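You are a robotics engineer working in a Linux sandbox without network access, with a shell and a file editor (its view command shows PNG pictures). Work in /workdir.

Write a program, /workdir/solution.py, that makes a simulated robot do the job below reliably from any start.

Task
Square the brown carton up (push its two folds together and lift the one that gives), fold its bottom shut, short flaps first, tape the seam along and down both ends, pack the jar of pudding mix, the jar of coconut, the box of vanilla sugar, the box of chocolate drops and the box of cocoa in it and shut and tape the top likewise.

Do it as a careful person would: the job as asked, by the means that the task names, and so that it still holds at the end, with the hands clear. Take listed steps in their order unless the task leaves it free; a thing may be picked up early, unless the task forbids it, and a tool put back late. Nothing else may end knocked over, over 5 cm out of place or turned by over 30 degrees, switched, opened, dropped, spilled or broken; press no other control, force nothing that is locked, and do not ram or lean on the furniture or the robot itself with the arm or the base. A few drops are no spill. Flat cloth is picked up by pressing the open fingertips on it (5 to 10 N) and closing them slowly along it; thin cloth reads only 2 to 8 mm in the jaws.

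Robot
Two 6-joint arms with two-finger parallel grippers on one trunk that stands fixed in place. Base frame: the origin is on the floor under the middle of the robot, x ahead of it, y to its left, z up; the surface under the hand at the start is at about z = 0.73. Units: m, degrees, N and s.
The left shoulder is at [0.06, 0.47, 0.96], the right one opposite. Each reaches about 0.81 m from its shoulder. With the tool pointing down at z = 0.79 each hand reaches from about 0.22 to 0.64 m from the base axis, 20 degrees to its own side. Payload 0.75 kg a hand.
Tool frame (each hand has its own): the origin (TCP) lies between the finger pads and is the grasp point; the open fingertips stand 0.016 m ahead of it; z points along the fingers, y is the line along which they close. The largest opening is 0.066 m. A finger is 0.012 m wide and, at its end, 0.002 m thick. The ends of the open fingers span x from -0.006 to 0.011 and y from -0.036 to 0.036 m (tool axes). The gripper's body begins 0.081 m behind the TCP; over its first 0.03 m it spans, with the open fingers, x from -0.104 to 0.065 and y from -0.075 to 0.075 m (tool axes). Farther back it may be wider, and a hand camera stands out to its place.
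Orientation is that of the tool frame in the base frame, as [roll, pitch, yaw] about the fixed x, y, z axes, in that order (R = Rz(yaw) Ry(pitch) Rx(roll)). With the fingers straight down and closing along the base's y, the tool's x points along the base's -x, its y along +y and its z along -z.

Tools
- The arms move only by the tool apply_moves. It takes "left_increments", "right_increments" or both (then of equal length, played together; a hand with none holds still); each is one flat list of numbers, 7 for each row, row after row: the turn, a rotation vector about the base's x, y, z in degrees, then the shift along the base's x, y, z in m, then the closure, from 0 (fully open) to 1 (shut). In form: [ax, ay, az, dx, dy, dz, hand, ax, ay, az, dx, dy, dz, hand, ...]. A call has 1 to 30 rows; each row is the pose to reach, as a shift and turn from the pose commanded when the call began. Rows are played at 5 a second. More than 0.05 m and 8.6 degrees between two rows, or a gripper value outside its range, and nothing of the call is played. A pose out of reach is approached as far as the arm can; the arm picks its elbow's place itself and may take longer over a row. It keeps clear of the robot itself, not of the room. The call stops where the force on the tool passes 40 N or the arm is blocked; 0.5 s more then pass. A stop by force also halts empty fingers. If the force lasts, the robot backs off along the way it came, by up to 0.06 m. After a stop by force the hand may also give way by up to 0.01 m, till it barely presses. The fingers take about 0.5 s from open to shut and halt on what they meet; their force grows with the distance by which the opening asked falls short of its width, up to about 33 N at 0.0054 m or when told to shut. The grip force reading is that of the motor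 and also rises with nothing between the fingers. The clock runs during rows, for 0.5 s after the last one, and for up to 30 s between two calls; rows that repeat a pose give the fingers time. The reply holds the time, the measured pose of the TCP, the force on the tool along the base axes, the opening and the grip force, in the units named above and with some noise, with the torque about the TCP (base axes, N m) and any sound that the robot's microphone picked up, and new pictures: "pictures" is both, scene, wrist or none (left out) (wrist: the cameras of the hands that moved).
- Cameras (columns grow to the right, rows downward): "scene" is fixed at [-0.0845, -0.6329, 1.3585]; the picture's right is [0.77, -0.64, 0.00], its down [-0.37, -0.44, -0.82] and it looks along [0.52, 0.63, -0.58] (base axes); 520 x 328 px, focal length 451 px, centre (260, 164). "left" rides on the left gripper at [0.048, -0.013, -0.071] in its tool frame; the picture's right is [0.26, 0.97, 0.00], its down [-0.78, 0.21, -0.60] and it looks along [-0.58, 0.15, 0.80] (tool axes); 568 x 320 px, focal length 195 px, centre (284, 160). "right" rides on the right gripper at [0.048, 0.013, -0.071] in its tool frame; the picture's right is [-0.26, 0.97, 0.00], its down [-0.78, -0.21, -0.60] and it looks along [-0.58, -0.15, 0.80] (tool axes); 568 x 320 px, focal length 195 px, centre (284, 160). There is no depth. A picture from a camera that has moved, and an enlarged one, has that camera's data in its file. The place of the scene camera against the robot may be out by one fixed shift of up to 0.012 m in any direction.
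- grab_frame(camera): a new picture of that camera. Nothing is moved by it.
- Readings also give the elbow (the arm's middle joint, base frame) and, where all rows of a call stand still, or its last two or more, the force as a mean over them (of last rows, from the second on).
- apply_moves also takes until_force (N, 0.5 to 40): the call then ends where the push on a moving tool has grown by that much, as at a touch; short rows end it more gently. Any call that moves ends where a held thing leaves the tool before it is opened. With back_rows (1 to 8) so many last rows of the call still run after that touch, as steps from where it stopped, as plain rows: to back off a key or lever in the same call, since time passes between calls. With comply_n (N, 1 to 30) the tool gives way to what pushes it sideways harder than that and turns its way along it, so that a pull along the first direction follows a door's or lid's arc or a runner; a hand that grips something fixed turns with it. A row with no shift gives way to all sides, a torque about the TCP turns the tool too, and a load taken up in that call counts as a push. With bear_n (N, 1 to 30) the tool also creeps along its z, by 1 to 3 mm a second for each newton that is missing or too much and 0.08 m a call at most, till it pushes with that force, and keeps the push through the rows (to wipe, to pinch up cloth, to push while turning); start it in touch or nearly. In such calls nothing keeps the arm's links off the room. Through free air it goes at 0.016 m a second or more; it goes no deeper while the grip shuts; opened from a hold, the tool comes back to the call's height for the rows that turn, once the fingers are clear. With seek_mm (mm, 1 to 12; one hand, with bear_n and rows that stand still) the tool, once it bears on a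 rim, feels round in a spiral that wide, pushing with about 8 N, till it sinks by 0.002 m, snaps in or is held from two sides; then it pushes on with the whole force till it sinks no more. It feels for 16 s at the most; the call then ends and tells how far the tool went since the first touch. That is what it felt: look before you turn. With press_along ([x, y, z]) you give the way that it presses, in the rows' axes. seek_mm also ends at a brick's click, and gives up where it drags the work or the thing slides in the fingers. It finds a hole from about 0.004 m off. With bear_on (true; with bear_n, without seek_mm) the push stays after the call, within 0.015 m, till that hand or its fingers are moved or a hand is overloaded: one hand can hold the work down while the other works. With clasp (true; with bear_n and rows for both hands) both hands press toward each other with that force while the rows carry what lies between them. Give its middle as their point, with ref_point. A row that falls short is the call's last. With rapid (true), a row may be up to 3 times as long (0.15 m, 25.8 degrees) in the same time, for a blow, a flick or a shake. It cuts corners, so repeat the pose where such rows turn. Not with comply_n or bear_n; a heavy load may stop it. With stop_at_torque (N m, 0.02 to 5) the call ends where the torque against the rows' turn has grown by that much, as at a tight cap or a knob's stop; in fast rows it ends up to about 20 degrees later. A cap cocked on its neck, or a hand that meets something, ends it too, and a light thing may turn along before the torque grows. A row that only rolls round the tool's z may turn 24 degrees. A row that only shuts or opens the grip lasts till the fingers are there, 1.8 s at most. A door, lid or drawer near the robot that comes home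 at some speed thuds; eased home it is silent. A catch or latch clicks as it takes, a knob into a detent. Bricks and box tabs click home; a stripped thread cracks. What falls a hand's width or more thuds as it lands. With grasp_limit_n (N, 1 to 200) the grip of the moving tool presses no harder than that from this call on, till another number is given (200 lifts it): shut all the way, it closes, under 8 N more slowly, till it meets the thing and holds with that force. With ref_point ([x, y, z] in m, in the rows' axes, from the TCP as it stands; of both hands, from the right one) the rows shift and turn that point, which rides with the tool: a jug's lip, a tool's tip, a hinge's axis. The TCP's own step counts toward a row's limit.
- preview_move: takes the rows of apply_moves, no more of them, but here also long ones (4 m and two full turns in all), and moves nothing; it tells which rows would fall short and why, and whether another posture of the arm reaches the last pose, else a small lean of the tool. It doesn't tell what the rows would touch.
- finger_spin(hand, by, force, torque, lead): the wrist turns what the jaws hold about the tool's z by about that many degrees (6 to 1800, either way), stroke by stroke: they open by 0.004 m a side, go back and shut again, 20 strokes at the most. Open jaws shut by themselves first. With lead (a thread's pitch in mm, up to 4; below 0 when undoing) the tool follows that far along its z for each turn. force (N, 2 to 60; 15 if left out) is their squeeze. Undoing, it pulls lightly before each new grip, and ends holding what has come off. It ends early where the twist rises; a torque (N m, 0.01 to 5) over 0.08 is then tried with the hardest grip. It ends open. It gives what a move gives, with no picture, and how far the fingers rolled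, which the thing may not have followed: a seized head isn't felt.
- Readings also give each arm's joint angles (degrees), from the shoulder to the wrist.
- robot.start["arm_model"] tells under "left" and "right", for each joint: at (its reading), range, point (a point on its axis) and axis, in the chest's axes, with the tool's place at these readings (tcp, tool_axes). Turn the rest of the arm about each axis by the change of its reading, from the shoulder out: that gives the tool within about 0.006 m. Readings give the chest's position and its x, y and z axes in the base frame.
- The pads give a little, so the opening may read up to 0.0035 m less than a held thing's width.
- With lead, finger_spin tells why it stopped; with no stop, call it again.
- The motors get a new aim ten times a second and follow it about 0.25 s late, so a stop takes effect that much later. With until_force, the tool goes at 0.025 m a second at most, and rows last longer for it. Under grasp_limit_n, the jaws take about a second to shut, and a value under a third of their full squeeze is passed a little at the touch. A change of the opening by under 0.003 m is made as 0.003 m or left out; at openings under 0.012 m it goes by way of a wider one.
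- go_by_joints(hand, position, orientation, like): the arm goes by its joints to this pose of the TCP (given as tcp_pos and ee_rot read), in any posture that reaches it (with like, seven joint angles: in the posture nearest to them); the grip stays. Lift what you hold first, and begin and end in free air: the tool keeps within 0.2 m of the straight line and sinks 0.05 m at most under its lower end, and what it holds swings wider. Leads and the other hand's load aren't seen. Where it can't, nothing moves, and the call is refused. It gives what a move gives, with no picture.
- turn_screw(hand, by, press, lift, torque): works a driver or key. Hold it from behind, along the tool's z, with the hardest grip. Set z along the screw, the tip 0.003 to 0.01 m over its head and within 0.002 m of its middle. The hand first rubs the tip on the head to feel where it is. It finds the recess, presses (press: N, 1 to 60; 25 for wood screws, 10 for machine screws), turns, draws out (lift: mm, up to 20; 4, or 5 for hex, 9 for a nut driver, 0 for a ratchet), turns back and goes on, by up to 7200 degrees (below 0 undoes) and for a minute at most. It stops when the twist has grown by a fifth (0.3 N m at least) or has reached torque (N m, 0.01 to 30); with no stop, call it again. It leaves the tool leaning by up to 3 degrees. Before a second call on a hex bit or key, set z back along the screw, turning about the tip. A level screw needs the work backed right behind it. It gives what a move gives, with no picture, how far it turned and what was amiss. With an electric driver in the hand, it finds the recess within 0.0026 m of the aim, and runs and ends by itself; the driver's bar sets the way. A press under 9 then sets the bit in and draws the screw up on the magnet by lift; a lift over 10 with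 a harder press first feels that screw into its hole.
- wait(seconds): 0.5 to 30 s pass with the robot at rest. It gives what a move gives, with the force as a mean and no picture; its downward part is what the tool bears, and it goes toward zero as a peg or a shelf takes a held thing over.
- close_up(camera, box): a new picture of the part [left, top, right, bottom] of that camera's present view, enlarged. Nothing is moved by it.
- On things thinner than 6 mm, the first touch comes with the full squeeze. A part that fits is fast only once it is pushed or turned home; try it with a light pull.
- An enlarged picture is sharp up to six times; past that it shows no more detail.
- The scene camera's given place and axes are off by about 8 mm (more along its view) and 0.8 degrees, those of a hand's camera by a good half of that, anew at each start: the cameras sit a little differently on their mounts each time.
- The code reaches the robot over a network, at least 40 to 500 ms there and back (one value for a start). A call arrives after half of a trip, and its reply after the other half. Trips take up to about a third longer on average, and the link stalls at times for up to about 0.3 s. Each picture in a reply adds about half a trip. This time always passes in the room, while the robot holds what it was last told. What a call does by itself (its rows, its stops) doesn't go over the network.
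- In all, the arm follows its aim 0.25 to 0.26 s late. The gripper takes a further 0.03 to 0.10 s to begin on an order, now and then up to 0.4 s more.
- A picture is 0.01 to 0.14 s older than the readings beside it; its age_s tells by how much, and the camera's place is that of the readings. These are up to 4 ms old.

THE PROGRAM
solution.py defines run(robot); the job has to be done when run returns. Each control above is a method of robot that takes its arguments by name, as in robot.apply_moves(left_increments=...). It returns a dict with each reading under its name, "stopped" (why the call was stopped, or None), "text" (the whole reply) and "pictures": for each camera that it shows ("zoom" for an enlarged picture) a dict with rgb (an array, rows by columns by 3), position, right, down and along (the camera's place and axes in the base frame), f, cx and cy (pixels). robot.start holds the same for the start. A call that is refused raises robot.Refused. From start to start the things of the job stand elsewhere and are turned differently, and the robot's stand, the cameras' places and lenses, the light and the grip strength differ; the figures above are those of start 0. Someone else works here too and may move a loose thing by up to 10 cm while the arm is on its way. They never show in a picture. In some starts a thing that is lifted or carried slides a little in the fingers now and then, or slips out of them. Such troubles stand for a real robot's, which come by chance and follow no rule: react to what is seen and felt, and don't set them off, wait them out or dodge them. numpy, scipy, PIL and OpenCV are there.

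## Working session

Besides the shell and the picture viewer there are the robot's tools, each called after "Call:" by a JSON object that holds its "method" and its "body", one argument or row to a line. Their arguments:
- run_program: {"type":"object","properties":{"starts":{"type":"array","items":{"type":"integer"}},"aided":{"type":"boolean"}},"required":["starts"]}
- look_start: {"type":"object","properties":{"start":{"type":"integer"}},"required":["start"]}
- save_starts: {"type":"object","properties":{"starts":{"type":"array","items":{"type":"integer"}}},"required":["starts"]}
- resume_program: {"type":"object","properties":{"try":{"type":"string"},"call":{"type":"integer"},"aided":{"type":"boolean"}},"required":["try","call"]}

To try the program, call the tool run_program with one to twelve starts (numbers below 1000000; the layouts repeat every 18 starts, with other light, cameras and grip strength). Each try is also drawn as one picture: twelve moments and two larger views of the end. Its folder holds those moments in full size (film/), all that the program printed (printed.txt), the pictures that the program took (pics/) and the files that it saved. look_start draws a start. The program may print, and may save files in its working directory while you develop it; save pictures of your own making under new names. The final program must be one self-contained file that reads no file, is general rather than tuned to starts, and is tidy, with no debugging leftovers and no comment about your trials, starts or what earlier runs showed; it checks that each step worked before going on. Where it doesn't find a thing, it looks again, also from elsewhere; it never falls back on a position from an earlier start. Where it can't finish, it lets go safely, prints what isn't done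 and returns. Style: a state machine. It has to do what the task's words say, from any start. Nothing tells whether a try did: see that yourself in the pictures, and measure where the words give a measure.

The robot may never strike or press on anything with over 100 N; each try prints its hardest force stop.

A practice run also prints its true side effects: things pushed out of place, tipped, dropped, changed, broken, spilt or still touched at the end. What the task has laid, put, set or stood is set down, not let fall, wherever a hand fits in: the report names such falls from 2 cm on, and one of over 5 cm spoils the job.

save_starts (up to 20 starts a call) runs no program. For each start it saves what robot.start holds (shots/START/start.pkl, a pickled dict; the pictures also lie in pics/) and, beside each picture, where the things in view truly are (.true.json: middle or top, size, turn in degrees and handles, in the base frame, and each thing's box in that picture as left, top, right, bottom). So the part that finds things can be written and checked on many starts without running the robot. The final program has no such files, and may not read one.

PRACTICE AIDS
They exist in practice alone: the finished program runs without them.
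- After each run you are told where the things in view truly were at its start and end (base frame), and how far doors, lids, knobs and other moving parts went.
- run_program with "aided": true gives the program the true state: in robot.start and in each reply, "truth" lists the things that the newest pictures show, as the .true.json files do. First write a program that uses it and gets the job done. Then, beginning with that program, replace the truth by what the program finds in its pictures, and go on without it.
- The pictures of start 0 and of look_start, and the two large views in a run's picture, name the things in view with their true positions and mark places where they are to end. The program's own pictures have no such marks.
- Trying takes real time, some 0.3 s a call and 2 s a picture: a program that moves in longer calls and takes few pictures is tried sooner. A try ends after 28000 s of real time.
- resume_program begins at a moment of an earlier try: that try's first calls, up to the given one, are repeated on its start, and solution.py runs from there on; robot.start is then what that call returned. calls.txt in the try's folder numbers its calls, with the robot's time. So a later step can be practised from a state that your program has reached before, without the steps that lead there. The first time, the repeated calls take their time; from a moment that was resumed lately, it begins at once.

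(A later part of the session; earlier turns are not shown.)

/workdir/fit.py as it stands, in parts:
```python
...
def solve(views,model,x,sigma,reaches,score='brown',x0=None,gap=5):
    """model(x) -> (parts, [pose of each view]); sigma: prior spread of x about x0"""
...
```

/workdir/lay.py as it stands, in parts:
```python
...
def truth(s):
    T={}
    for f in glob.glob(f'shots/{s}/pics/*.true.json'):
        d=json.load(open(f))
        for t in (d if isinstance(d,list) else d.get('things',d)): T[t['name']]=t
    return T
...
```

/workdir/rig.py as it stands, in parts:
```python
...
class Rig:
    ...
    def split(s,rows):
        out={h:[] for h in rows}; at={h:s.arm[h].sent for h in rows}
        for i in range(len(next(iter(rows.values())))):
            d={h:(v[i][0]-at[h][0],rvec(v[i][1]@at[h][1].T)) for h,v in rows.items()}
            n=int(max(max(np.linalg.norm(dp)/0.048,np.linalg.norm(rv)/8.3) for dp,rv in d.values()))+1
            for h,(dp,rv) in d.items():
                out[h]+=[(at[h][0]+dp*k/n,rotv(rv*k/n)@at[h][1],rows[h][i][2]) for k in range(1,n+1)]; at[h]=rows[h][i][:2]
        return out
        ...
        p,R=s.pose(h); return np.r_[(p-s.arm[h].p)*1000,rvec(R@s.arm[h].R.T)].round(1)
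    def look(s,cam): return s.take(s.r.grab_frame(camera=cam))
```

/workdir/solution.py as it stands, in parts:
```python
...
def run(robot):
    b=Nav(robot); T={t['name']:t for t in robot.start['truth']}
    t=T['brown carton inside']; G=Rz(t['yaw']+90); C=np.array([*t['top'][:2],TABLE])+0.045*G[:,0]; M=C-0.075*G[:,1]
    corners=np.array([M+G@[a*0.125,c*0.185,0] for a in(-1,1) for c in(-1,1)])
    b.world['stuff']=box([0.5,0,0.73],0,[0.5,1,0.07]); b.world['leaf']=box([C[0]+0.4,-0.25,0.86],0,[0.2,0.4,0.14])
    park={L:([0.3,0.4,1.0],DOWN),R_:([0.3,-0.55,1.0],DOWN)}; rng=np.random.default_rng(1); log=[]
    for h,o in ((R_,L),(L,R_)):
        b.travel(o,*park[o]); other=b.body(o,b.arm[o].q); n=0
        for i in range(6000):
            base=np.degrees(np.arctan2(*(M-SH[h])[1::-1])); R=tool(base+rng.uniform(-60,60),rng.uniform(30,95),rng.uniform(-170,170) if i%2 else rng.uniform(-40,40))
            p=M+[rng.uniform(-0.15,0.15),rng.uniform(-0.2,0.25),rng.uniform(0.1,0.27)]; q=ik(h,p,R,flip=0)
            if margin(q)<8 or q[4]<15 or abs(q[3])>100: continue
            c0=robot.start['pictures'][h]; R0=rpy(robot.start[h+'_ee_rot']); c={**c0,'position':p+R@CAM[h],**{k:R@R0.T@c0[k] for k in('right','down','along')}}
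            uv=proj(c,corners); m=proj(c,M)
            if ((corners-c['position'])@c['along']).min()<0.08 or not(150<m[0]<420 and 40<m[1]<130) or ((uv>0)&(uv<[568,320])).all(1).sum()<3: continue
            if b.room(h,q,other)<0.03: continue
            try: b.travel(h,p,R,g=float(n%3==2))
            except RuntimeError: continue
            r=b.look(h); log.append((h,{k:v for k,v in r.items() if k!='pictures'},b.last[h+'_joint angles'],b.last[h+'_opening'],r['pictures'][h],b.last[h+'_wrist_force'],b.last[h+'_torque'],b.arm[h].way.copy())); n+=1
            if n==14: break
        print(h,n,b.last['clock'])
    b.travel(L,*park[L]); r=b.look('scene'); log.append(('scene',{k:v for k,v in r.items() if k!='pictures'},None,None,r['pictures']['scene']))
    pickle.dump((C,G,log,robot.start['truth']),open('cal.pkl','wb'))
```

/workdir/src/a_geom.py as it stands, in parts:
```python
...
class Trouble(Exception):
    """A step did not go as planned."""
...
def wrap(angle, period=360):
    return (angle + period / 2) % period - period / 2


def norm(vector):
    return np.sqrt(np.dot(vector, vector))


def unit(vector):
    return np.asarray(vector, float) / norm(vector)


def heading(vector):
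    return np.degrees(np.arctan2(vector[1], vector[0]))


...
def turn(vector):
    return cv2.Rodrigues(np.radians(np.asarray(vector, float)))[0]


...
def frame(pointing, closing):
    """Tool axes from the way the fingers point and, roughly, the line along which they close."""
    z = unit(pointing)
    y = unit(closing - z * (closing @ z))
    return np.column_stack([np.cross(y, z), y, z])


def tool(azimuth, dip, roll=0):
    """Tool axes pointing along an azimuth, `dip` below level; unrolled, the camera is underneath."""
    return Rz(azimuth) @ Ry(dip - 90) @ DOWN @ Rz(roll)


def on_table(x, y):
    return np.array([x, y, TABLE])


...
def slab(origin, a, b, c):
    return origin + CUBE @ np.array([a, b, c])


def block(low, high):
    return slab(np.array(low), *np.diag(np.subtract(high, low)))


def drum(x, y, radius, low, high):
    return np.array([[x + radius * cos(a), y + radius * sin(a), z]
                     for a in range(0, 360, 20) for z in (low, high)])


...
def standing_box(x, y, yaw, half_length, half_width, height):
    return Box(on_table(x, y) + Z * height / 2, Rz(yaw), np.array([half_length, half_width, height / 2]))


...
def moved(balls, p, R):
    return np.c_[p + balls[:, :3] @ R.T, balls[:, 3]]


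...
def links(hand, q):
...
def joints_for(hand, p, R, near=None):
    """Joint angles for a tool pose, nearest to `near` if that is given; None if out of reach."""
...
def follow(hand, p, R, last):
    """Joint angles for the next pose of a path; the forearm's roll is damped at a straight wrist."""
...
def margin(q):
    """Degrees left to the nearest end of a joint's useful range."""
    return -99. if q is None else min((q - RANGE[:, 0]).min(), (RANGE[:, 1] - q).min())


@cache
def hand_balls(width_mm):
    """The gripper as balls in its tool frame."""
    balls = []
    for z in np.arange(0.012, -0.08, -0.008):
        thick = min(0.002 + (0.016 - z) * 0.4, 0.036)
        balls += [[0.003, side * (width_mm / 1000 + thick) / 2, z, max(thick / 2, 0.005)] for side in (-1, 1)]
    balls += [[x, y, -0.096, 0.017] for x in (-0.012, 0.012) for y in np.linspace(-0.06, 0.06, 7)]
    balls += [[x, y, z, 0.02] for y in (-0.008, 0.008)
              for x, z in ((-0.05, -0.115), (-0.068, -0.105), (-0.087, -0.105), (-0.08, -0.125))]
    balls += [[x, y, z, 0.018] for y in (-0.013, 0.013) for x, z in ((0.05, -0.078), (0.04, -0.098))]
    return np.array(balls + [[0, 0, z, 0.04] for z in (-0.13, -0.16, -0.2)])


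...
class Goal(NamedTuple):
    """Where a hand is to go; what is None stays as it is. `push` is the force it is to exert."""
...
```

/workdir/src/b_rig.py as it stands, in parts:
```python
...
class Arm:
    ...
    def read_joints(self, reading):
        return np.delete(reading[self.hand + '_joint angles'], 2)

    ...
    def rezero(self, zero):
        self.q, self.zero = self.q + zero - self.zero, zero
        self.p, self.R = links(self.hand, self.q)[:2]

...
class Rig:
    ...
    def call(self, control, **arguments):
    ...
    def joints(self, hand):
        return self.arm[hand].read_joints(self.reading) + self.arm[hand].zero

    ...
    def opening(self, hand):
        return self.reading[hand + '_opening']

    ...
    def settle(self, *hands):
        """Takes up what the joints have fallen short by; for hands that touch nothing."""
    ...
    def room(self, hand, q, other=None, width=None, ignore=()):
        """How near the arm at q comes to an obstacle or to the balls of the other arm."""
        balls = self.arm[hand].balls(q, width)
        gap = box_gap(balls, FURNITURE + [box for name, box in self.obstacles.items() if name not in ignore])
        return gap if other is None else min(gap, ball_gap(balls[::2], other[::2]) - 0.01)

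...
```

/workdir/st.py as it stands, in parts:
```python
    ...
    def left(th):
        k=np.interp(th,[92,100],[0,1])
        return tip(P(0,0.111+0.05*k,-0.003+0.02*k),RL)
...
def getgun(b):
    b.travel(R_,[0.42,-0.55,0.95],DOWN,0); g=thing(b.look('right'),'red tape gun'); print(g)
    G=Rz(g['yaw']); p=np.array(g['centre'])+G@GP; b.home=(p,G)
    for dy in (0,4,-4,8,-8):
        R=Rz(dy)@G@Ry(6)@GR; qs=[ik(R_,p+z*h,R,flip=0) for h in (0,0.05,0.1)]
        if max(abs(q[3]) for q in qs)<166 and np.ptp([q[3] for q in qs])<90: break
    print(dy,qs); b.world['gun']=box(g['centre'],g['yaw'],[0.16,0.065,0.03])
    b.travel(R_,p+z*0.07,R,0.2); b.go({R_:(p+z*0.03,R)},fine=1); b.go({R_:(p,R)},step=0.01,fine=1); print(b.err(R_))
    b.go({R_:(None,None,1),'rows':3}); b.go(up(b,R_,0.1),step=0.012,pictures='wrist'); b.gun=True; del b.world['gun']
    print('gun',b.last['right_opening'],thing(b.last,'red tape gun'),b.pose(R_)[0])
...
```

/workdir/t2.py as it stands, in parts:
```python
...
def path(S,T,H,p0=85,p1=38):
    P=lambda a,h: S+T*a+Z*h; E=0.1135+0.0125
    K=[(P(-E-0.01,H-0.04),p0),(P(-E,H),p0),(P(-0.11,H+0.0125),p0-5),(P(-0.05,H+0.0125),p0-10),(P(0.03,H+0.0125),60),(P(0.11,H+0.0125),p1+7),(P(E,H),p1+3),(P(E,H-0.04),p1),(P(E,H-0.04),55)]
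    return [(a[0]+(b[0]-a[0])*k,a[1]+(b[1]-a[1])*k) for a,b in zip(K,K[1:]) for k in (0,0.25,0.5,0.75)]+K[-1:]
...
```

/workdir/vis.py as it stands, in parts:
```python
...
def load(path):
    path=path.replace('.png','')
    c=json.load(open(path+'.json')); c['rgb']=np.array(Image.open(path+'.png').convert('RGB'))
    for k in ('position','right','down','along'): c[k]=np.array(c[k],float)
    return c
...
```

View /workdir/view/m.png

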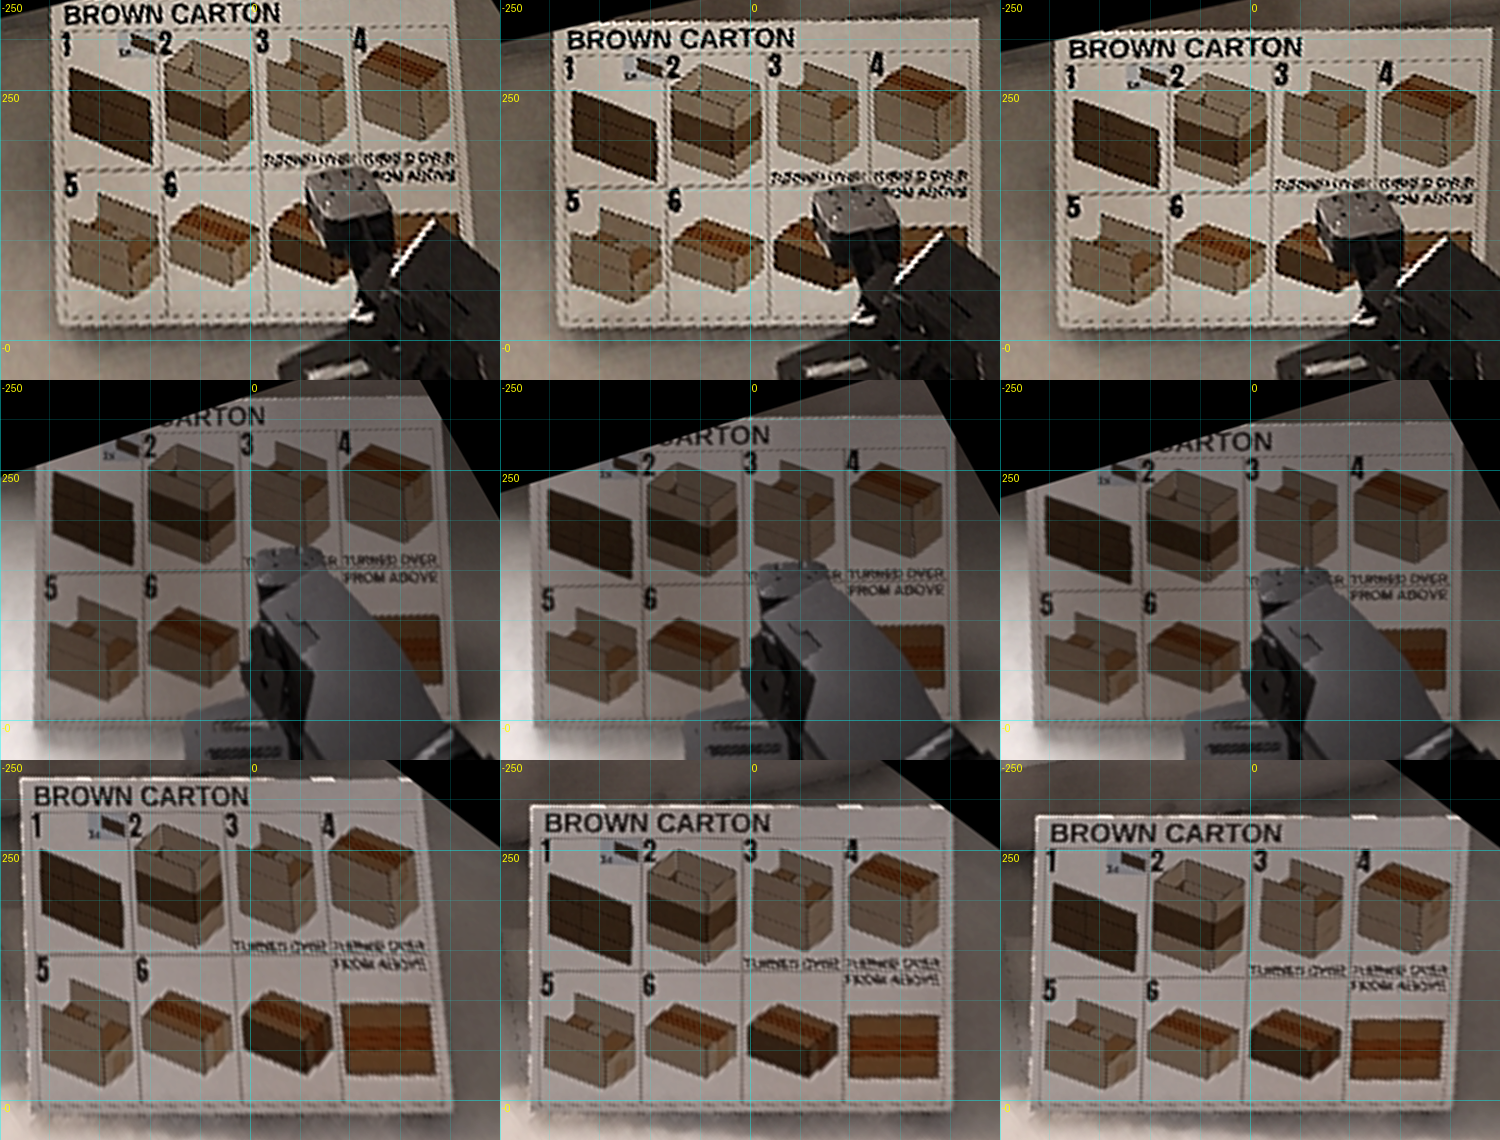

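```bash
cd /workdir
cat > src/c_vis.py <<'E'
# ---------------------------------------------------------------- seeing

LENS = {LEFT: np.array([0.048, -0.013, -0.071]), RIGHT: np.array([0.048, 0.013, -0.071])}
LENS_AXES = {LEFT: np.array([[.2567, .9665, 0], [-.7748, .206, -.5977], [-.5778, .153, .8017]]),
             RIGHT: np.array([[-.2567, .9665, 0], [-.7748, -.206, -.5977], [-.5778, -.153, .8017]])}
WRIST_FOCAL, WRIST_PICTURE = 195., (568, 320)
# How far joint zeros, a camera's place and its turn may be out.
HAND_SPREAD = np.array([1, 0.5, 0.5, 2.5, 2, 2] + [0.004] * 3 + [0.45] * 3)
SCENE_SPREAD = np.array([0.012] * 3 + [0.8] * 3)
# The outlines of the fingers, shut and open, in the left hand's picture.
FINGER_OUTLINES = [([(290, 113), (190, 140), (110, 115), (20, 230), (20, 330), (290, 330)],
                    [(234, 95), (130, 92), (0, 85), (-50, 230), (-50, 330), (145, 330)]),
                   ([(284, 113), (385, 175), (440, 175), (540, 230), (540, 330), (284, 330)],
                    [(335, 128), (480, 185), (540, 200), (620, 230), (620, 330), (350, 330)])]
STAND_EDGE = np.array([[0.135, y, 0.8, 0.03] for y in np.arange(-0.7, 0.7, 0.04)])
HUES = {'brown': (30, 70), 'yellow': (66, 105), 'red': (-30, 27), 'green': (125, 200), 'warm': (-30, 75)}
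CELL = 0.004


def soft(value, low, high, width):
    return np.clip(np.minimum(value - low, high - value) / width + 0.5, 0, 1)


def sample(image, at):
    return map_coordinates(image, [at[..., 1], at[..., 0]], order=1, mode='nearest')


def finger_mask(hand, opening):
    mask = np.zeros(WRIST_PICTURE[::-1], np.uint8)
    for shut, wide in FINGER_OUTLINES:
        outline = np.array(shut) + np.subtract(wide, shut) * opening / OPEN
        if hand == RIGHT:
            outline[:, 0] = WRIST_PICTURE[0] - outline[:, 0]
        cv2.fillPoly(mask, [outline.astype(np.int32)], 1)
    return cv2.dilate(mask, np.ones((7, 7), np.uint8))


def lens_pose(hand, q, errors):
    """Place and axes of a hand's camera, from the read joint angles and the hand's errors."""
    arm = links(hand, q + errors[:6])
    return arm.p + arm.R @ (LENS[hand] + errors[6:9]), LENS_AXES[hand] @ (arm.R @ turn(errors[9:])).T


def project(points, pose, focal=WRIST_FOCAL, centre=np.divide(WRIST_PICTURE, 2)):
    local = (points - pose[0]) @ pose[1].T
    return local[..., :2] / np.maximum(local[..., 2:], 1e-3) * focal + centre - 0.5, local[..., 2]


def gaze(hand, target, azimuth, dip, distance, roll=0):
    """The goal from which a hand's camera sees the target just over its open fingertips."""
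    ray = tool(azimuth, dip, roll)
    R = ray @ Ry(22)
    return Goal(target - ray[:, 2] * distance - R @ LENS[hand], R, OPEN)


class View:
    """A picture, with the robot's own parts masked out."""
    weight, spacing, inset = 1, 6, 0.5

    def __init__(self, camera, picture, rig, errors):
        self.camera, self.rgb = camera, picture['rgb']
        self.focal, self.centre = picture['f'], np.array([picture['cx'], picture['cy']])
        self.given = np.array(picture['position']), np.array([picture[k] for k in ('right', 'down', 'along')])
        self.blind = np.zeros(self.rgb.shape[:2], np.uint8)
        self.scores = {}
        balls = [STAND_EDGE] + [rig.arm[hand].balls(rig.joints(hand)) for hand in HANDS if hand != camera]
        if camera in HANDS:
            self.q, self.opening = rig.arm[camera].read_joints(rig.reading), rig.opening(camera)
            self.blind = finger_mask(camera, self.opening)
            balls.append(moved(rig.arm[camera].load, *rig.pose(camera)))
        self.pose = self.corrected(errors)
        balls = np.vstack(balls)
        for at, depth, radius in zip(*self.project(balls[:, :3]), balls[:, 3]):
            if depth > 0.03 and np.abs(at).max() < 2000:
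                cv2.circle(self.blind, at.astype(int).tolist(), int(1.3 * radius * self.focal / depth) + 3, 1, -1)

    def corrected(self, errors):
        p, axes = self.given
        if self.camera not in HANDS:
            return p + errors[:3], turn(errors[3:]) @ axes
        read, true = lens_pose(self.camera, self.q, np.zeros(12)), lens_pose(self.camera, self.q, errors)
        return true[0] + p - read[0], axes @ np.linalg.solve(read[1], true[1])

    def project(self, points, pose=None):
        return project(points, pose or self.pose, self.focal, self.centre)

    @cached_property
    def colours(self):
        """Hue, strength of colour and brightness of each pixel, freed of the light's cast."""
        light = cv2.GaussianBlur(self.rgb.astype(np.float32), (0, 0), 0.7) + 4
        ratios, bright = -np.diff(np.log(light), axis=2), light.max(2)
        grey = (np.abs(ratios).max(2) < 0.2) & (bright > 70) & (bright < 245) & (self.blind == 0)
        if grey.sum() > 500:
            ratios -= np.median(ratios[grey], axis=0)
        hue = wrap(np.degrees(np.arctan2(ratios[..., 1], ratios[..., 0])) - 80) + 80
        return hue, np.hypot(ratios[..., 0], ratios[..., 1]), bright

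    def score(self, colour):
        """How much each pixel is of that colour, from 0 to 1."""
        if colour not in self.scores:
            hue, strength, bright = self.colours
            if colour == 'bare':
                rough = cv2.morphologyEx(np.log(bright), cv2.MORPH_GRADIENT, np.ones((3, 3), np.uint8))
                plain = np.maximum(soft(strength, -1, 0.25, 0.1), soft(hue, 35, 72, 6) * soft(strength, 0, 0.9, 0.1))
                self.scores[colour] = plain * soft(rough, -1, 0.3, 0.1) * (bright > 45)
            else:
                self.scores[colour] = soft(hue, *HUES[colour], 10) * soft(strength, 0.26, 9, 0.14)
        return self.scores[colour]


class FingerView(View):
    """A hand's open fingertips, dark against the mean of many pictures, seen in its tool frame."""
    weight, spacing, inset = 3, 3, 0

    def __init__(self, views):
        self.camera, self.focal, self.centre = views[0].camera, views[0].focal, views[0].centre
        grey = np.mean([view.rgb.mean(2) for view in views], axis=0)
        dark, light = np.percentile(grey[100:200, 150:420], 20), np.median(grey[90:170, 250:320])
        self.dark = np.clip((light - grey) / (light - dark) * 1.6 - 0.4, 0, 1)
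        self.blind = np.ones_like(views[0].blind)
        self.blind[70:200, 150:420] = 0
        inner = np.mean([view.opening for view in views]) / 2 + 0.0005
        sections = (0.016, 0.005, 0.0003), (-0.024, 0.0129, 0.0185)
        self.parts = [np.array([[0.0031 + x, side * (inner + y), z] for z, half, thick in sections
                                for x in (-half, half) for y in (0, thick)]) for side in (-1, 1)]

    def corrected(self, errors):
        return LENS[self.camera] + errors[6:9], LENS_AXES[self.camera] @ turn(errors[9:]).T

    def score(self, colour):
        return self.dark


class Edges(NamedTuple):
    """Points of a model's outline, each between two of its corners, and where a picture shows them."""
    first: np.ndarray
    second: np.ndarray
    share: np.ndarray
    outward: np.ndarray
    found: np.ndarray
    sought: int

    def misses(self, view, pose, corners):
        points = corners[self.first] * (1 - self.share) + corners[self.second] * self.share
        return ((view.project(points, pose)[0] - self.found) * self.outward).sum(1)


def find_edges(view, pose, parts, colour, reach):
    """Seeks the outline of convex parts in a picture, up to `reach` pixels to either side."""
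    size, corners = np.array(view.blind.shape[::-1]), np.vstack(parts)
    pixels, depth = view.project(corners, pose)
    covered, rows, begin = np.zeros_like(view.blind), [np.zeros((0, 5))], 0
    for part in parts:
        own = np.arange(begin, begin + len(part))
        begin += len(part)
        if depth[own].min() < 0.02:
            continue
        hull = own[cv2.convexHull(pixels[own].astype(np.float32), returnPoints=False).ravel()]
        cv2.fillConvexPoly(covered, np.round(pixels[hull] * 16).astype(np.int32), 1, shift=4)
        for a, b in zip(hull, np.roll(hull, -1)):
            side = pixels[b] - pixels[a]
            count = int(min(norm(side), 600) / view.spacing + 0.8)
            if count:
                outward = unit([side[1], -side[0]])
                outward *= np.sign(outward @ (pixels[a] - pixels[own].mean(0)))
                rows.append(np.c_[np.tile([a, b, *outward], (count, 1)), (np.arange(count) + 0.5) / count])
    rows = np.vstack(rows)
    a, b, outward, share = rows[:, 0].astype(int), rows[:, 1].astype(int), rows[:, 2:4], rows[:, 4:]
    at = view.project(corners[a] * (1 - share) + corners[b] * share, pose)[0]
    keep = (((at > 2) & (at < size - 3)).all(1) & (sample(view.blind, at) == 0)
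            & (sample(covered, at + outward * 2) == 0) & (sample(covered, at + outward * 5) == 0))
    a, b, outward, share, at = a[keep], b[keep], outward[keep], share[keep], at[keep]
    offsets = np.arange(-reach - 4, reach + 4.1)
    lines = at[:, None] + outward[:, None] * offsets[:, None]
    sums = np.cumsum(sample(view.score(colour), lines), axis=1)
    drop = (sums[:, 3:-5] - sums[:, :-8] - sums[:, 7:-1] + sums[:, 4:-4]) / 3
    hidden = (sample(view.blind, lines) > 0) | ((lines < 1) | (lines > size - 2)).any(2)
    drop[hidden[:, 4:-4] | hidden[:, 1:-7] | hidden[:, 7:-1]] = 0
    best = np.argmax(drop * (1 - 0.3 * (offsets[4:-4] / reach) ** 2), axis=1)
    keep, offset = drop[np.arange(len(best)), best] > 0.4, offsets[4:-4][best]
    lines = at[:, None] + outward[:, None] * (offset[:, None] + np.arange(-2.5, 2.6))[..., None]
    slope = np.maximum(-np.diff(sample(view.score(colour), lines), axis=1), 0) + 1e-6
    found = at + outward * (offset + slope @ np.arange(-2, 2.1) / slope.sum(1) + view.inset)[:, None]
    return Edges(a[keep], b[keep], share[keep], outward[keep], found[keep], len(at))


class Fit(NamedTuple):
    x: np.ndarray
    quality: float     # the share of the visible outline that the pictures bear out
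    doubt: np.ndarray  # the standard error of each number


def fit(views, model, x, spread, colour, reaches):
    """Fits the numbers x, known to within `spread`; model(x) gives parts and camera pose for each view."""
    x, spread = np.array(x, float), np.array(spread, float)
    guess, quality, normal = x.copy(), 0., np.eye(len(x))
    for reach in reaches:
        edges = [find_edges(view, pose, parts, colour, reach) for view, (parts, pose) in zip(views, model(x))]

        def misses(x):
            return np.concatenate([edge.misses(view, pose, np.vstack(parts))
                                   for view, edge, (parts, pose) in zip(views, edges, model(x))])

        miss = misses(x)
        if len(miss) < 8:
            return Fit(x, 0., spread)
        slopes = np.array([(misses(x + nudge) - miss) * 100 for nudge in np.diag(spread) / 100]).T
        trust = np.concatenate([np.full(len(edge.first), view.weight) for view, edge in zip(views, edges)])
        change, scale = np.zeros(len(x)), max(0.8, reach / 6)
        for _ in range(6):
            weights = trust / (scale ** 2 + (miss + slopes @ change) ** 2) / 9
            normal = slopes.T @ (slopes * weights[:, None]) + np.eye(len(x))
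            change = np.linalg.solve(normal, -slopes.T @ (weights * miss) - (x - guess) / spread)
        x = x + change * spread
        quality = (np.abs(miss + slopes @ change) < 1.8).sum() / sum(edge.sought for edge in edges)
    return Fit(x, quality, np.sqrt(np.diag(np.linalg.inv(normal))) * spread)


def placed(parts, x, y, yaw):
    return [on_table(x, y) + part @ Rz(yaw).T for part in parts]


def fit_shape(views, shape, x, spread, colour, reaches):
    """Fits x, y, yaw and whatever else shape() takes."""
    def model(x):
        parts = placed(shape(*x[3:]), *x[:3])
        return [(parts, view.pose) for view in views]
    return fit(views, model, x, spread, colour, reaches)


class Chart:
    """How much of a colour the views show, on average, in each cell of a level plane."""

    def __init__(self, views, colour, height, area):
        self.corner = np.array([area[0], area[2]])
        self.xy = np.stack(np.meshgrid(np.arange(*area[:2], CELL), np.arange(*area[2:], CELL)), axis=2)
        points = np.dstack([self.xy, np.full(self.xy.shape[:2], TABLE + height)])
        total, self.seen = 0, 0
        for view in views:
            pixels, depth = view.project(points)
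            pixels = np.clip(pixels, -9, 2000).astype(np.float32)
            weight = cv2.remap(1 - view.blind, pixels, None, cv2.INTER_NEAREST) * (depth > 0.03) / (np.abs(depth) + 0.2)
            total = total + weight * cv2.remap(view.score(colour).astype(np.float32), pixels, None, cv2.INTER_LINEAR)
            self.seen = self.seen + weight
        self.share = (total / np.maximum(self.seen, 1e-6)).astype(np.float32)

    def matches(self, parts, yaws, count=1):
        """The places (x, y, yaw, contrast) where the parts' footprint stands out best from its rim."""
        half = int(np.linalg.norm(np.vstack(parts)[:, :2], axis=1).max() / CELL) + 5
        contrast = []
        for yaw in yaws:
            inside = np.zeros((2 * half + 1,) * 2, np.uint8)
            for part in placed(parts, 0, 0, yaw):
                outline = cv2.convexHull(np.round((part[:, :2] / CELL + half) * 16).astype(np.int32))
                cv2.fillConvexPoly(inside, outline, 1, shift=4)
            rim = cv2.dilate(inside, np.ones((7, 7), np.uint8)) - inside
            contrast.append(cv2.filter2D(self.share, -1, inside / inside.sum() - 0.6 * rim / rim.sum(),
                                         borderType=cv2.BORDER_CONSTANT))
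        best, which, places = np.max(contrast, axis=0), np.argmax(contrast, axis=0), []
        for _ in range(count):
            cell = np.unravel_index(best.argmax(), best.shape)
            places.append(np.array([*self.xy[cell], yaws[which[cell]], best[cell]]))
            best[np.linalg.norm(self.xy - self.xy[cell], axis=2) < 0.04] = -1
        return places

    def around(self, x, y, radius):
        return self.share[np.linalg.norm(self.xy - [x, y], axis=2) < radius]


class Sight:
    """The cameras, and the errors of their mounts and of the arms' joint zeros."""

    def __init__(self, rig):
        self.rig = rig
        self.errors = {LEFT: np.zeros(12), RIGHT: np.zeros(12), 'scene': np.zeros(6)}

    def look(self, *cameras):
        return [View(camera, self.rig.call('grab_frame', camera=camera)['pictures'][camera], self.rig,
                     self.errors[camera]) for camera in cameras]

    def telling_goals(self, hand, outline, count):
        """Goals whose pictures of an outline on the table together tell most about a hand's errors."""
        dice, mask, middle, options = np.random.default_rng(1), finger_mask(hand, OPEN), outline.mean(0), []
        spread = np.r_[HAND_SPREAD, 0.01, 0.01, 1]

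        def picture(q, x):
            points = middle + (outline - middle) @ Rz(x[14]).T + [x[12], x[13], 0]
            return project(points, lens_pose(hand, q, x[:12]))[0]

        for _ in range(3000):
            goal = gaze(hand, middle + np.r_[dice.uniform(-0.07, 0.07, 2), 0],
                        heading(middle - SHOULDER[hand]) + dice.uniform(-60, 60), dice.uniform(25, 80),
                        dice.uniform(0.2, 0.42), dice.uniform(-110, 110))
            q = joints_for(hand, goal.p, goal.R)
            if margin(q) < 8 or q[4] < 15 or abs(q[3]) > 100 or self.rig.room(hand, q) < 0.03:
                continue
            pixels = picture(q, np.zeros(15))
            seen = ((pixels > 4) & (pixels < np.subtract(WRIST_PICTURE, 4))).all(1) & (sample(mask, pixels) == 0)
            if seen.mean() > 0.55:
                slopes = np.array([(picture(q, nudge) - pixels)[seen].ravel() * 50 for nudge in np.diag(spread) / 100])
                options.append((slopes @ slopes.T, q, goal))
            if len(options) == 120:
                break
        known, chosen = np.eye(15), []
        for _ in range(min(count, len(options))):
            chosen.append(options.pop(np.argmax([np.linalg.slogdet(known + gain)[1] for gain, _, _ in options])))
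            known += chosen[-1][0]
        start = self.rig.arm[hand].q
        tour = min(itertools.permutations(chosen), key=lambda tour: np.abs(
            np.diff([start] + [q for _, q, _ in tour], axis=0)).max(1, initial=0).sum())
        return [goal for _, _, goal in tour]

    def calibrate(self, views, parts, place):
        """Finds the errors together with the place (x, y, yaw) of a known brown shape."""
        fingers = [FingerView([view for view in views if view.camera == hand]) for hand in HANDS]

        def errors(x):
            return {LEFT: x[3:15], RIGHT: x[15:27], 'scene': x[27:]}

        def model(x):
            shape = placed(parts, *x[:3])
            return [(getattr(view, 'parts', shape), view.corrected(errors(x)[view.camera])) for view in views + fingers]

        found = fit(views + fingers, model, np.r_[place[:3], np.zeros(30)],
                    np.r_[0.04, 0.04, 6, HAND_SPREAD, HAND_SPREAD, SCENE_SPREAD], 'brown', [30, 20, 14, 9, 6, 4, 3])
        if found.quality < 0.6:
            raise Trouble('the pictures of the carton do not agree')
        self.errors = errors(found.x)
        for hand in HANDS:
            self.rig.arm[hand].rezero(self.errors[hand][:6])
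        for view in views:
            view.pose = view.corrected(self.errors[view.camera])
        return found.x[:3]


# ---------------------------------------------------------------- the things

CARD, FLAP, LENGTH, WIDTH = 0.0035, 0.075, 0.22, 0.15


def lying_carton(opened=2.):
    """The carton on its front wall, opened by an angle: x runs along its folds, y to the left."""
    rising, facing = Z * sin(opened) - Y * cos(opened), Y * sin(opened) + Z * cos(opened)
    corner = Z * CARD - Y * LENGTH / 2 - X * 0.1255
    walls = [(corner, Y * LENGTH, -Z, 0), (corner + rising * WIDTH, Y * LENGTH, Z, 0),
             (corner + Y * LENGTH, rising * WIDTH, facing, CARD), (corner, rising * WIDTH, -facing, CARD)]
    return [slab(origin + X * inset, X * (0.251 - 2 * inset), across, outward * CARD)
            for origin, across, outward, inset in walls]


@dataclass
class Thing:
    """Something on the table, found by the colour of the parts that mark it."""
    name: str
    colour: str
    size: tuple
    marks: list
    level: float
    yaws: range
    place: np.ndarray = None

    def box(self):
        return standing_box(*self.place, self.size[0] / 2, self.size[1] / 2, self.size[2])

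    def candidates(self, views, area, count=1):
        """Fitted places, the likeliest first."""
        fits = []
        for *place, contrast in Chart(views, self.colour, self.level, area).matches(self.marks, self.yaws, count):
            found = fit_shape(views, lambda: self.marks, place, [0.01, 0.01, 10], self.colour, [8, 5, 3])
            fits.append(found._replace(quality=(found.quality + contrast) / 2))
        return sorted(fits, key=lambda found: -found.quality)


def jar(name):
    return Thing(name, 'yellow', (0.054, 0.054, 0.066), [drum(0, 0, 0.027, 0.057, 0.066)], 0.062, range(1))


def packet(name, colour, length, width, height):
    shape = block([-length / 2, -width / 2, 0], [length / 2, width / 2, height])
    return Thing(name, colour, (length, width, height), [shape], height * 0.8, range(0, 180, 10))


def goods():
    """In the order of packing: the low row, then the tall one."""
    return [packet('box of chocolate drops', 'red', 0.08, 0.045, 0.038),
            packet('box of vanilla sugar', 'yellow', 0.07, 0.04, 0.036),
            jar('first jar'), packet('box of cocoa', 'green', 0.052, 0.045, 0.062), jar('second jar')]


def tape_gun():
    """Lying on its side; x runs from the handle to the head."""
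    handle = block([-0.1535, -0.0286, 0.015], [-0.025, -0.0066, 0.043])
    return Thing('tape gun', 'warm', (0.31, 0.13, 0.055), [handle, drum(0.033, 0.01, 0.053, 0.005, 0.053)],
                 0.04, range(-180, 180, 6))


def around(place, radius):
    return place[0] - radius, place[0] + radius, place[1] - radius, place[1] + radius
E
cat > src/d_job.py <<'E'
# ---------------------------------------------------------------- the job

WORK_AREA = (0.1, 0.85, -0.85, 0.7)


class Job:
    """The state machine. Each state is a method that returns the name of the next one."""

    def __init__(self, robot):
        self.rig = Rig(robot)
        self.sight = Sight(self.rig)
        self.goods, self.gun = goods(), tape_gun()
        self.carton = None
        self.state = 'survey'

    def run(self):
        while self.state:
            self.step()

    def step(self):
        self.state = getattr(self, self.state)()

    # ------------------------------------------------------------ finding things

    def survey(self):
        """Finds everything on the table, and how far the arms and cameras are out."""
        rig, sight = self.rig, self.sight
        rig.obstacles = {'table top': standing_box(0.5, 0, 0, 0.5, 1, 0.09),
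                         'leaflet': standing_box(0.8, -0.25, 0, 0.22, 0.4, 0.27)}
        lookouts = {LEFT: gaze(LEFT, on_table(0.45, 0.25), -20, 65, 0.4),
                    RIGHT: gaze(RIGHT, on_table(0.45, -0.42), 10, 65, 0.4)}
        rig.travel(lookouts)
        views = sight.look('scene', *HANDS)
        flat = lying_carton()
        place, = Chart(views, 'brown', 0.005, (0.1, 0.75, -0.7, 0.3)).matches(flat, range(-48, 49, 4))
        rim = np.array([[x, y, 0.005] for x in np.linspace(-0.125, 0.125, 4) for y in np.linspace(-0.26, 0.11, 5)
                        if abs(x) > 0.12 or abs(y + 0.075) > 0.18])
        for hand in (RIGHT, LEFT):
            for goal in sight.telling_goals(hand, placed([rim], *place[:3])[0], 6):
                rig.travel({hand: goal})
                views += sight.look(hand)
            if hand == RIGHT:
                rig.travel({RIGHT: gaze(RIGHT, on_table(0.5, -0.58), -10, 60, 0.33)})
                views += sight.look(RIGHT)
        for target, azimuth in (((0.5, 0.08), -45), ((0.42, 0.35), 0)):
            rig.travel({LEFT: gaze(LEFT, on_table(*target), azimuth, 58, 0.33)})
            views += sight.look(LEFT)
        self.carton = sight.calibrate(views, flat, place)
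        self.find_things(views)
        return None

    def find_things(self, views):
        x, y, yaw = self.carton
        beside = (0.15, 0.8, y - 0.05, 0.65)
        options = [thing.candidates(views, beside, 4 if thing.colour == 'yellow' else 1) for thing in self.goods]
        apart = [fits for fits in itertools.product(*options)
                 if all(norm(a.x[:2] - b.x[:2]) > 0.04 for a, b in itertools.combinations(fits, 2))]
        fits = max(apart, key=lambda fits: sum(found.quality for found in fits))
        fits += (self.gun.candidates(views, (0.15, 0.8, -0.85, y - 0.2))[0],)
        for thing, found in zip(self.goods + [self.gun], fits):
            thing.place, thing.quality = found.x, found.quality
        row = [block([-0.015, -0.2, 0], [0.015, 0.2, 0])]
        self.leaflet, = Chart(views, 'brown', 0.055, (x + 0.17, 0.95, y - 0.55, y + 0.4)).matches(row, range(-30, 31, 3))
        self.bare = Chart(views, 'bare', 0, WORK_AREA)
E
cat > src/z_run.py <<'E'
def run(robot):
    Job(robot).run()
E
cat > dev.py <<'E'
# ================= development hooks
import os, pickle, sys, time, types
np.set_printoptions(precision=3, suppress=True, linewidth=200)
_m = types.ModuleType('solmod'); sys.modules['solmod'] = _m
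for _k, _v in list(globals().items()):
    if isinstance(_v, type) and _v.__module__ == Job.__module__: _v.__module__ = 'solmod'; setattr(_m, _k, _v)
class Spy:
    def __init__(s, robot): s.r = robot; s.n = 0; s.start = robot.start; s.Refused = robot.Refused; s.truth = {}; s.last = robot.start; s.note(robot.start); s.log = []
    def note(s, r):
        for t in r.get('truth') or []: s.truth[t['name']] = dict(t, at=r['clock'])
    def __getattr__(s, k):
        f = getattr(s.r, k)
        def g(**a):
            s.n += 1; r = f(**a); s.last = r; s.note(r)
            if r['stopped']: print('   STOP call', s.n, r['stopped'][:200])
            for l in r['text'].split('\n'):
                if 'as far as the arm can' in l: print('   SHORT call', s.n, l[-200:])
            return r
        return g
def key(r): return '/workdir/ck/%.1f_%.4f_%.4f.pkl' % (r['clock'], r['right_tcp_pos'][0], r['left_tcp_pos'][1])
def save(job):
    spy = job.rig.robot; job.rig.robot = None; rd = job.rig.reading; job.rig.reading = {}
    pickle.dump((job, spy.n, spy.truth), open(key(spy.last), 'wb')); job.rig.robot = spy; job.rig.reading = rd
exec(open('/workdir/hooks.py').read())
def run(robot):
    spy = Spy(robot); t0 = time.time(); f = key(robot.start)
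    if robot.start['clock'] > 0 and os.path.exists(f):
        old, spy.n, truth = pickle.load(open(f, 'rb')); spy.truth = {**truth, **spy.truth}; job = Job(spy)
        for o, n in ((old.rig, job.rig), (old, job)):
            for k, v in vars(n).items(): vars(o).setdefault(k, v)
        job = old; job.rig.robot = spy; job.rig.reading = dict(robot.start); resumed(job)
    else: job = Job(spy)
    global JOB; JOB = job
    while job.state and job.state != STOP_AT:
        save(job); s = job.state; print(f'== {s} call {spy.n} t {spy.last["clock"]:.0f} real {time.time()-t0:.0f} cpu {time.process_time():.0f}', flush=True)
        job.step(); after(job, s)
    save(job); print(f'== END {job.state} call {spy.n} t {spy.last["clock"]:.0f} real {time.time()-t0:.0f} cpu {time.process_time():.0f}')
E
cat > hooks.py <<'E'
def resumed(job): pass
def true_flat(spy):
    t = spy.start['truth']; t = [x for x in t if x['name'] == 'brown carton inside'][0]; G = Rz(t['yaw'] + 90)
    return np.r_[(np.array([*t['top'][:2], 0]) + 0.045 * G[:, 0])[:2], t['yaw'] + 90]
def thing_error(spy, t):
    c = [v for k, v in spy.truth.items() if t.name.split()[-1] in k]
    if not c: return 'unknown'
    v = min(c, key=lambda v: norm(v['centre'][:2] - t.place[:2]))
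    return ((t.place[:2] - v['centre'][:2]) * 1000).round(), 0 if 'jar' in t.name else round(wrap(t.place[2] - v['yaw'], 180), 1)
_fit = fit
def fit(views, model, x, spread, colour, reaches):
    f = _fit(views, model, x, spread, colour, reaches)
    if len(x) > 20: print('calibration quality', round(f.quality, 2), '\n  L', f.x[3:9].round(1), (f.x[9:12]*1000).round(1), f.x[12:15].round(1), '\n  R', f.x[15:21].round(1), (f.x[21:24]*1000).round(1), f.x[24:27].round(1), '\n  doubt', f.doubt[3:9].round(2), f.doubt[15:21].round(2), 'from', np.round(x[:3], 3))
    return f
_find = Job.find_things
def find_things(job, views):
    for v in views: v.scores = {}; vars(v).pop('colours', None)
    pickle.dump((views, job.carton, job.sight.errors, job.rig.robot.truth, job.rig.robot.log), open('survey.pkl', 'wb')); _find(job, views)
Job.find_things = find_things
_travel = Rig.travel
def travel(rig, goals, settle=0):
    _travel(rig, goals, 0)
    for h in goals: a = rig.arm[h]; rig.robot.log.append((h, a.q.copy(), rig.joints(h) - a.q, a.way.copy(), rig.reading[h + '_wrist_force']))
    for _ in range(settle): rig.settle(*goals)
Rig.travel = travel
def after(job, state):
    spy = job.rig.robot
    if state == 'survey' and spy.truth:
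        print('carton', job.carton, 'err', (job.carton - true_flat(spy)) * [1000, 1000, 1])
        for t in job.goods + [job.gun]: print('  ', t.name, t.place, thing_error(spy, t), round(t.quality, 2))
        t = spy.truth.get('carton leaflet'); print('   leaflet', job.leaflet, t and (np.array(t['centre']) - Rz(t['yaw'] + 90)[:, 0] * 0.0625, t['yaw'] + 90))
E
cat > build.py <<'E'
import glob,sys
src='\n\n'.join(open(f).read() for f in sorted(glob.glob('/workdir/src/*.py')))
if len(sys.argv)>1 and sys.argv[1]=='final': open('/workdir/solution.py','w').write(src)
else:
    dev=open('/workdir/dev.py').read().replace("exec(open('/workdir/hooks.py').read())",open('/workdir/hooks.py').read())
    open('/workdir/solution.py','w').write(src+'\nSTOP_AT=%r\n'%(sys.argv[1] if len(sys.argv)>1 else None)+dev)
compile(open('/workdir/solution.py').read(),'solution.py','exec')
E
python build.py
cat > fake.py <<'E'
"""kinematic stand-in for the robot, to catch plain errors offline"""
import pickle,numpy as np,solution as S
from scipy.spatial.transform import Rotation
class Fake:
    class Refused(Exception): pass
    def __init__(s,start=0):
        s.start=pickle.load(open(f'/workdir/shots/{start}/start.pkl','rb')); s.r=dict(s.start); s.cmd={h:(np.array(s.r[h+'_tcp_pos']),Rotation.from_euler('xyz',s.r[h+'_ee_rot'],degrees=True).as_matrix()) for h in S.HANDS}; s.q={h:np.delete(s.r[h+'_joint angles'],2) for h in S.HANDS}
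    def apply_moves(s,pictures=None,**a):
        for h in S.HANDS:
            if h+'_increments' not in a: continue
            rows=np.reshape(a[h+'_increments'],(-1,7)); p0,R0=s.cmd[h]
            for w in rows: p,R=p0+w[3:6],S.turn(w[:3])@R0; s.q[h]=S.follow(h,p,R,s.q[h])
            s.cmd[h]=p,R; s.r.update({h+'_tcp_pos':p,h+'_ee_rot':Rotation.from_matrix(R).as_euler('xyz',degrees=True),h+'_joint angles':np.insert(s.q[h],2,0),h+'_opening':(1-w[6])*0.066})
        s.r['clock']+=len(rows)/5+0.8; return dict(s.r)
    def wait(s,seconds): s.r['clock']+=seconds; return dict(s.r)
    def grab_frame(s,camera):
        pic=dict(s.start['pictures'][camera])
        if camera!='scene': p,A=S.lens_pose(camera,s.q[camera],np.zeros(12)); pic.update(position=p,right=A[0],down=A[1],along=A[2])
        s.r['clock']+=0.4; return dict(s.r,pictures={camera:pic})
E
cat > t18.py <<'E'
from fake import *
import time
for st in (4,3,14):
    f=Fake(st); j=S.Job(S.Spy(f)); t=time.time()
    try: j.survey()
    except S.Trouble as e: print(e)
    print(f.r['clock'],time.time()-t); print(np.array([l[1] for l in j.rig.robot.log]).round())
E
python t18.py
```

```text
calibration quality 0.2 
  L [-0.2 -0.1 -0.  -2.   0.2  0. ] [-2.6  3.5 -0.7] [0.4 0.1 0.3] 
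  R [-0.8  0.4  0.4 -1.2  1.8  3.1] [-3.9 -4.8 -2.9] [-0.3 -0.  -0.2] 
  doubt [0.42 0.4  0.44 1.   0.98 1.59] [0.83 0.36 0.33 0.27 0.34 0.94] from [ 0.38 -0.38  0.  ]
the pictures of the carton do not agree
77.0 2.0785908699035645
[[  31.   -7.  105.   -1.   79.   11.]
 [   3.  -17.  115.    0.   79.   -7.]
 [  15.   -3.  128.   -7.   68.    9.]
 [   6.    6.  114.  -11.   64.  -33.]
 [  36.  -31.  166.  -81.   27. -127.]
 [ 119.  -14.  155.  -43.   82. -101.]
 [ 124.  -29.  148.  -18.  106.   52.]
 [ -47.   -3.  135.   54.   51.  153.]
 [ -18.   -3.  116.    1.   60.   -9.]
 [  81.   59.   43.  -48.   35.  -53.]
 [  73.   49.   52.  -12.   42.  -17.]
 [  59.   53.   56.   65.   40.   35.]
 [  68.   57.   37.   13.   43.   65.]
 [  88.   53.   53.  -37.   25.  143.]
 [  47.   55.   54.   75.   33.  163.]
 [  39.   18.   87.    1.   64.   -7.]
 [  27.  -19.  132.   -5.   58.   29.]]
calibration quality 0.18 
  L [ 0.2  0.2  0.2 -2.6  0.2  0.9] [-3.3  0.9  3.9] [ 0.3  0.3 -0. ] 
  R [-0.1  0.1  0.2 -2.1  0.5 -0. ] [-1.1 -3.8 -1.5] [-0.4 -0.1 -0. ] 
  doubt [0.5  0.37 0.43 0.93 0.94 1.66] [0.67 0.39 0.37 0.22 0.48 0.67] from [ 0.308 -0.164  0.   ]
the pictures of the carton do not agree
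75.60000000000001 2.3302531242370605
[[  31.   -7.  105.   -1.   79.   11.]
 [   3.  -17.  115.    0.   79.   -7.]
 [  31.   -2.  133.   30.   54.   10.]
 [  98.   20.  102.  -28.   84.  105.]
 [ -63.  -49.  153.   25.  109.  -14.]
 [ -52.  -28.  168.   46.   63. -125.]
 [  15.   -8.  138.   16.   37. -119.]
 [  85.   -4.  135.  -58.   47. -141.]
 [ -18.   -3.  116.    1.   60.   -9.]
 [  93.   33.   81.  -38.   55.   75.]
 [  76.   31.   87.  -21.   22.  118.]
 [  46.    7.  122.   93.   22.  146.]
 [  42.   47.   72.   71.   76.    5.]
 [  42.   54.   47.   38.   80.  -82.]
 [  59.   44.   62.   25.   30. -158.]
 [  39.   18.   87.    1.   64.   -7.]
 [  27.  -19.  132.   -5.   58.   29.]]
calibration quality 0.17 
  L [ 0.2  0.2  0.1 -0.2  0.2 -0.3] [-0.5  0.6  0.5] [ 0.4  0.4 -0.4] 
  R [-0.6 -0.4 -0.2 -0.7 -1.2  0.2] [-0.5  1.8 -2.5] [-0.5  0.  -0.5] 
  doubt [0.3  0.35 0.41 1.3  0.35 1.9 ] [0.81 0.36 0.29 0.17 0.27 0.6 ] from [ 0.348 -0.34   4.   ]
the pictures of the carton do not agree
76.60000000000001 2.6078386306762695
[[  31.   -7.  105.   -1.   79.   11.]
 [   3.  -17.  115.    0.   79.   -7.]
 [  26.   -5.  131.   -7.   68.   12.]
 [ -85.   14.  129.   19.   98.  -50.]
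 [  50.  -40.  170.  -71.   33. -135.]
 [  25.  -68.  165.   -6.   58.   -0.]
 [-103.   -6.  152.   47.   76.  133.]
 [ -45.   -5.  137.   52.   54.  149.]
 [ -18.   -3.  116.    1.   60.   -9.]
 [  59.   43.   75.   76.   38.   21.]
 [  90.   43.   72.  -55.   20.  163.]
 [  77.   56.   40.   -9.   46.   83.]
 [  93.   52.   49.  -43.   55.   29.]
 [  70.   54.   41.   -4.   50.  -29.]
 [  55.   60.   41.   52.   35. -157.]
 [  39.   18.   87.    1.   64.   -7.]
 [  27.  -19.  132.   -5.   58.   29.]]
```

```bash
cd /workdir
python - <<'E'
import re
p='src/c_vis.py'; s=open(p).read()
s=s.replace("if margin(q) < 8 or q[4] < 15 or abs(q[3]) > 100 or self.rig.room(hand, q) < 0.03:","if not easy(q) or self.rig.room(hand, q) < 0.03:")
open(p,'w').write(s)
p='src/a_geom.py'; s=open(p).read()
s=s.replace('''@cache
def hand_balls''','''def easy(q):
    """Whether a posture is a plain one, in front of the robot."""
    return margin(q) > 8 and -20 < q[0] < 100 and q[1] > -30 and q[2] < 150 and abs(q[3]) < 100 and q[4] > 15


@cache
def hand_balls''')
open(p,'w').write(s)
p='src/d_job.py'; s=open(p).read()
s=s.replace("""'leaflet': standing_box(0.8, -0.25, 0, 0.22, 0.4, 0.27)}""","""'leaflet': standing_box(0.8, -0.25, 0, 0.22, 0.4, 0.27),
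                         'wall': standing_box(0.3, -1, 0, 1, 0.27, 1)}""")
open(p,'w').write(s)
E
python build.py; python t18.py | tail -20
```

```text
  doubt [0.3  0.34 0.41 0.8  0.51 1.96] [0.78 0.37 0.34 0.14 0.29 0.62] from [ 0.348 -0.34   4.   ]
the pictures of the carton do not agree
64.19999999999999 2.677147150039673
[[  31.   -7.  105.   -1.   79.   11.]
 [   3.  -17.  115.    0.   79.   -7.]
 [  25.   -8.  135.   -4.   61.    1.]
 [  75.   12.  124.  -35.   79.  102.]
 [  -9.  -14.  146.   28.   56.    3.]
 [  99.  -12.  149.  -45.   71. -100.]
 [  88.    2.  131.  -52.   68. -141.]
 [ -18.   -8.  138.   16.   37. -120.]
 [ -18.   -3.  116.    1.   60.   -9.]
 [  59.   43.   75.   76.   38.   21.]
 [  90.   43.   72.  -55.   20.  163.]
 [  77.   56.   40.   -9.   46.   83.]
 [  93.   52.   49.  -43.   55.   29.]
 [  70.   54.   41.   -4.   50.  -29.]
 [  55.   60.   41.   52.   35. -157.]
 [  39.   18.   87.    1.   64.   -7.]
 [  27.  -19.  132.   -5.   58.   29.]]
```

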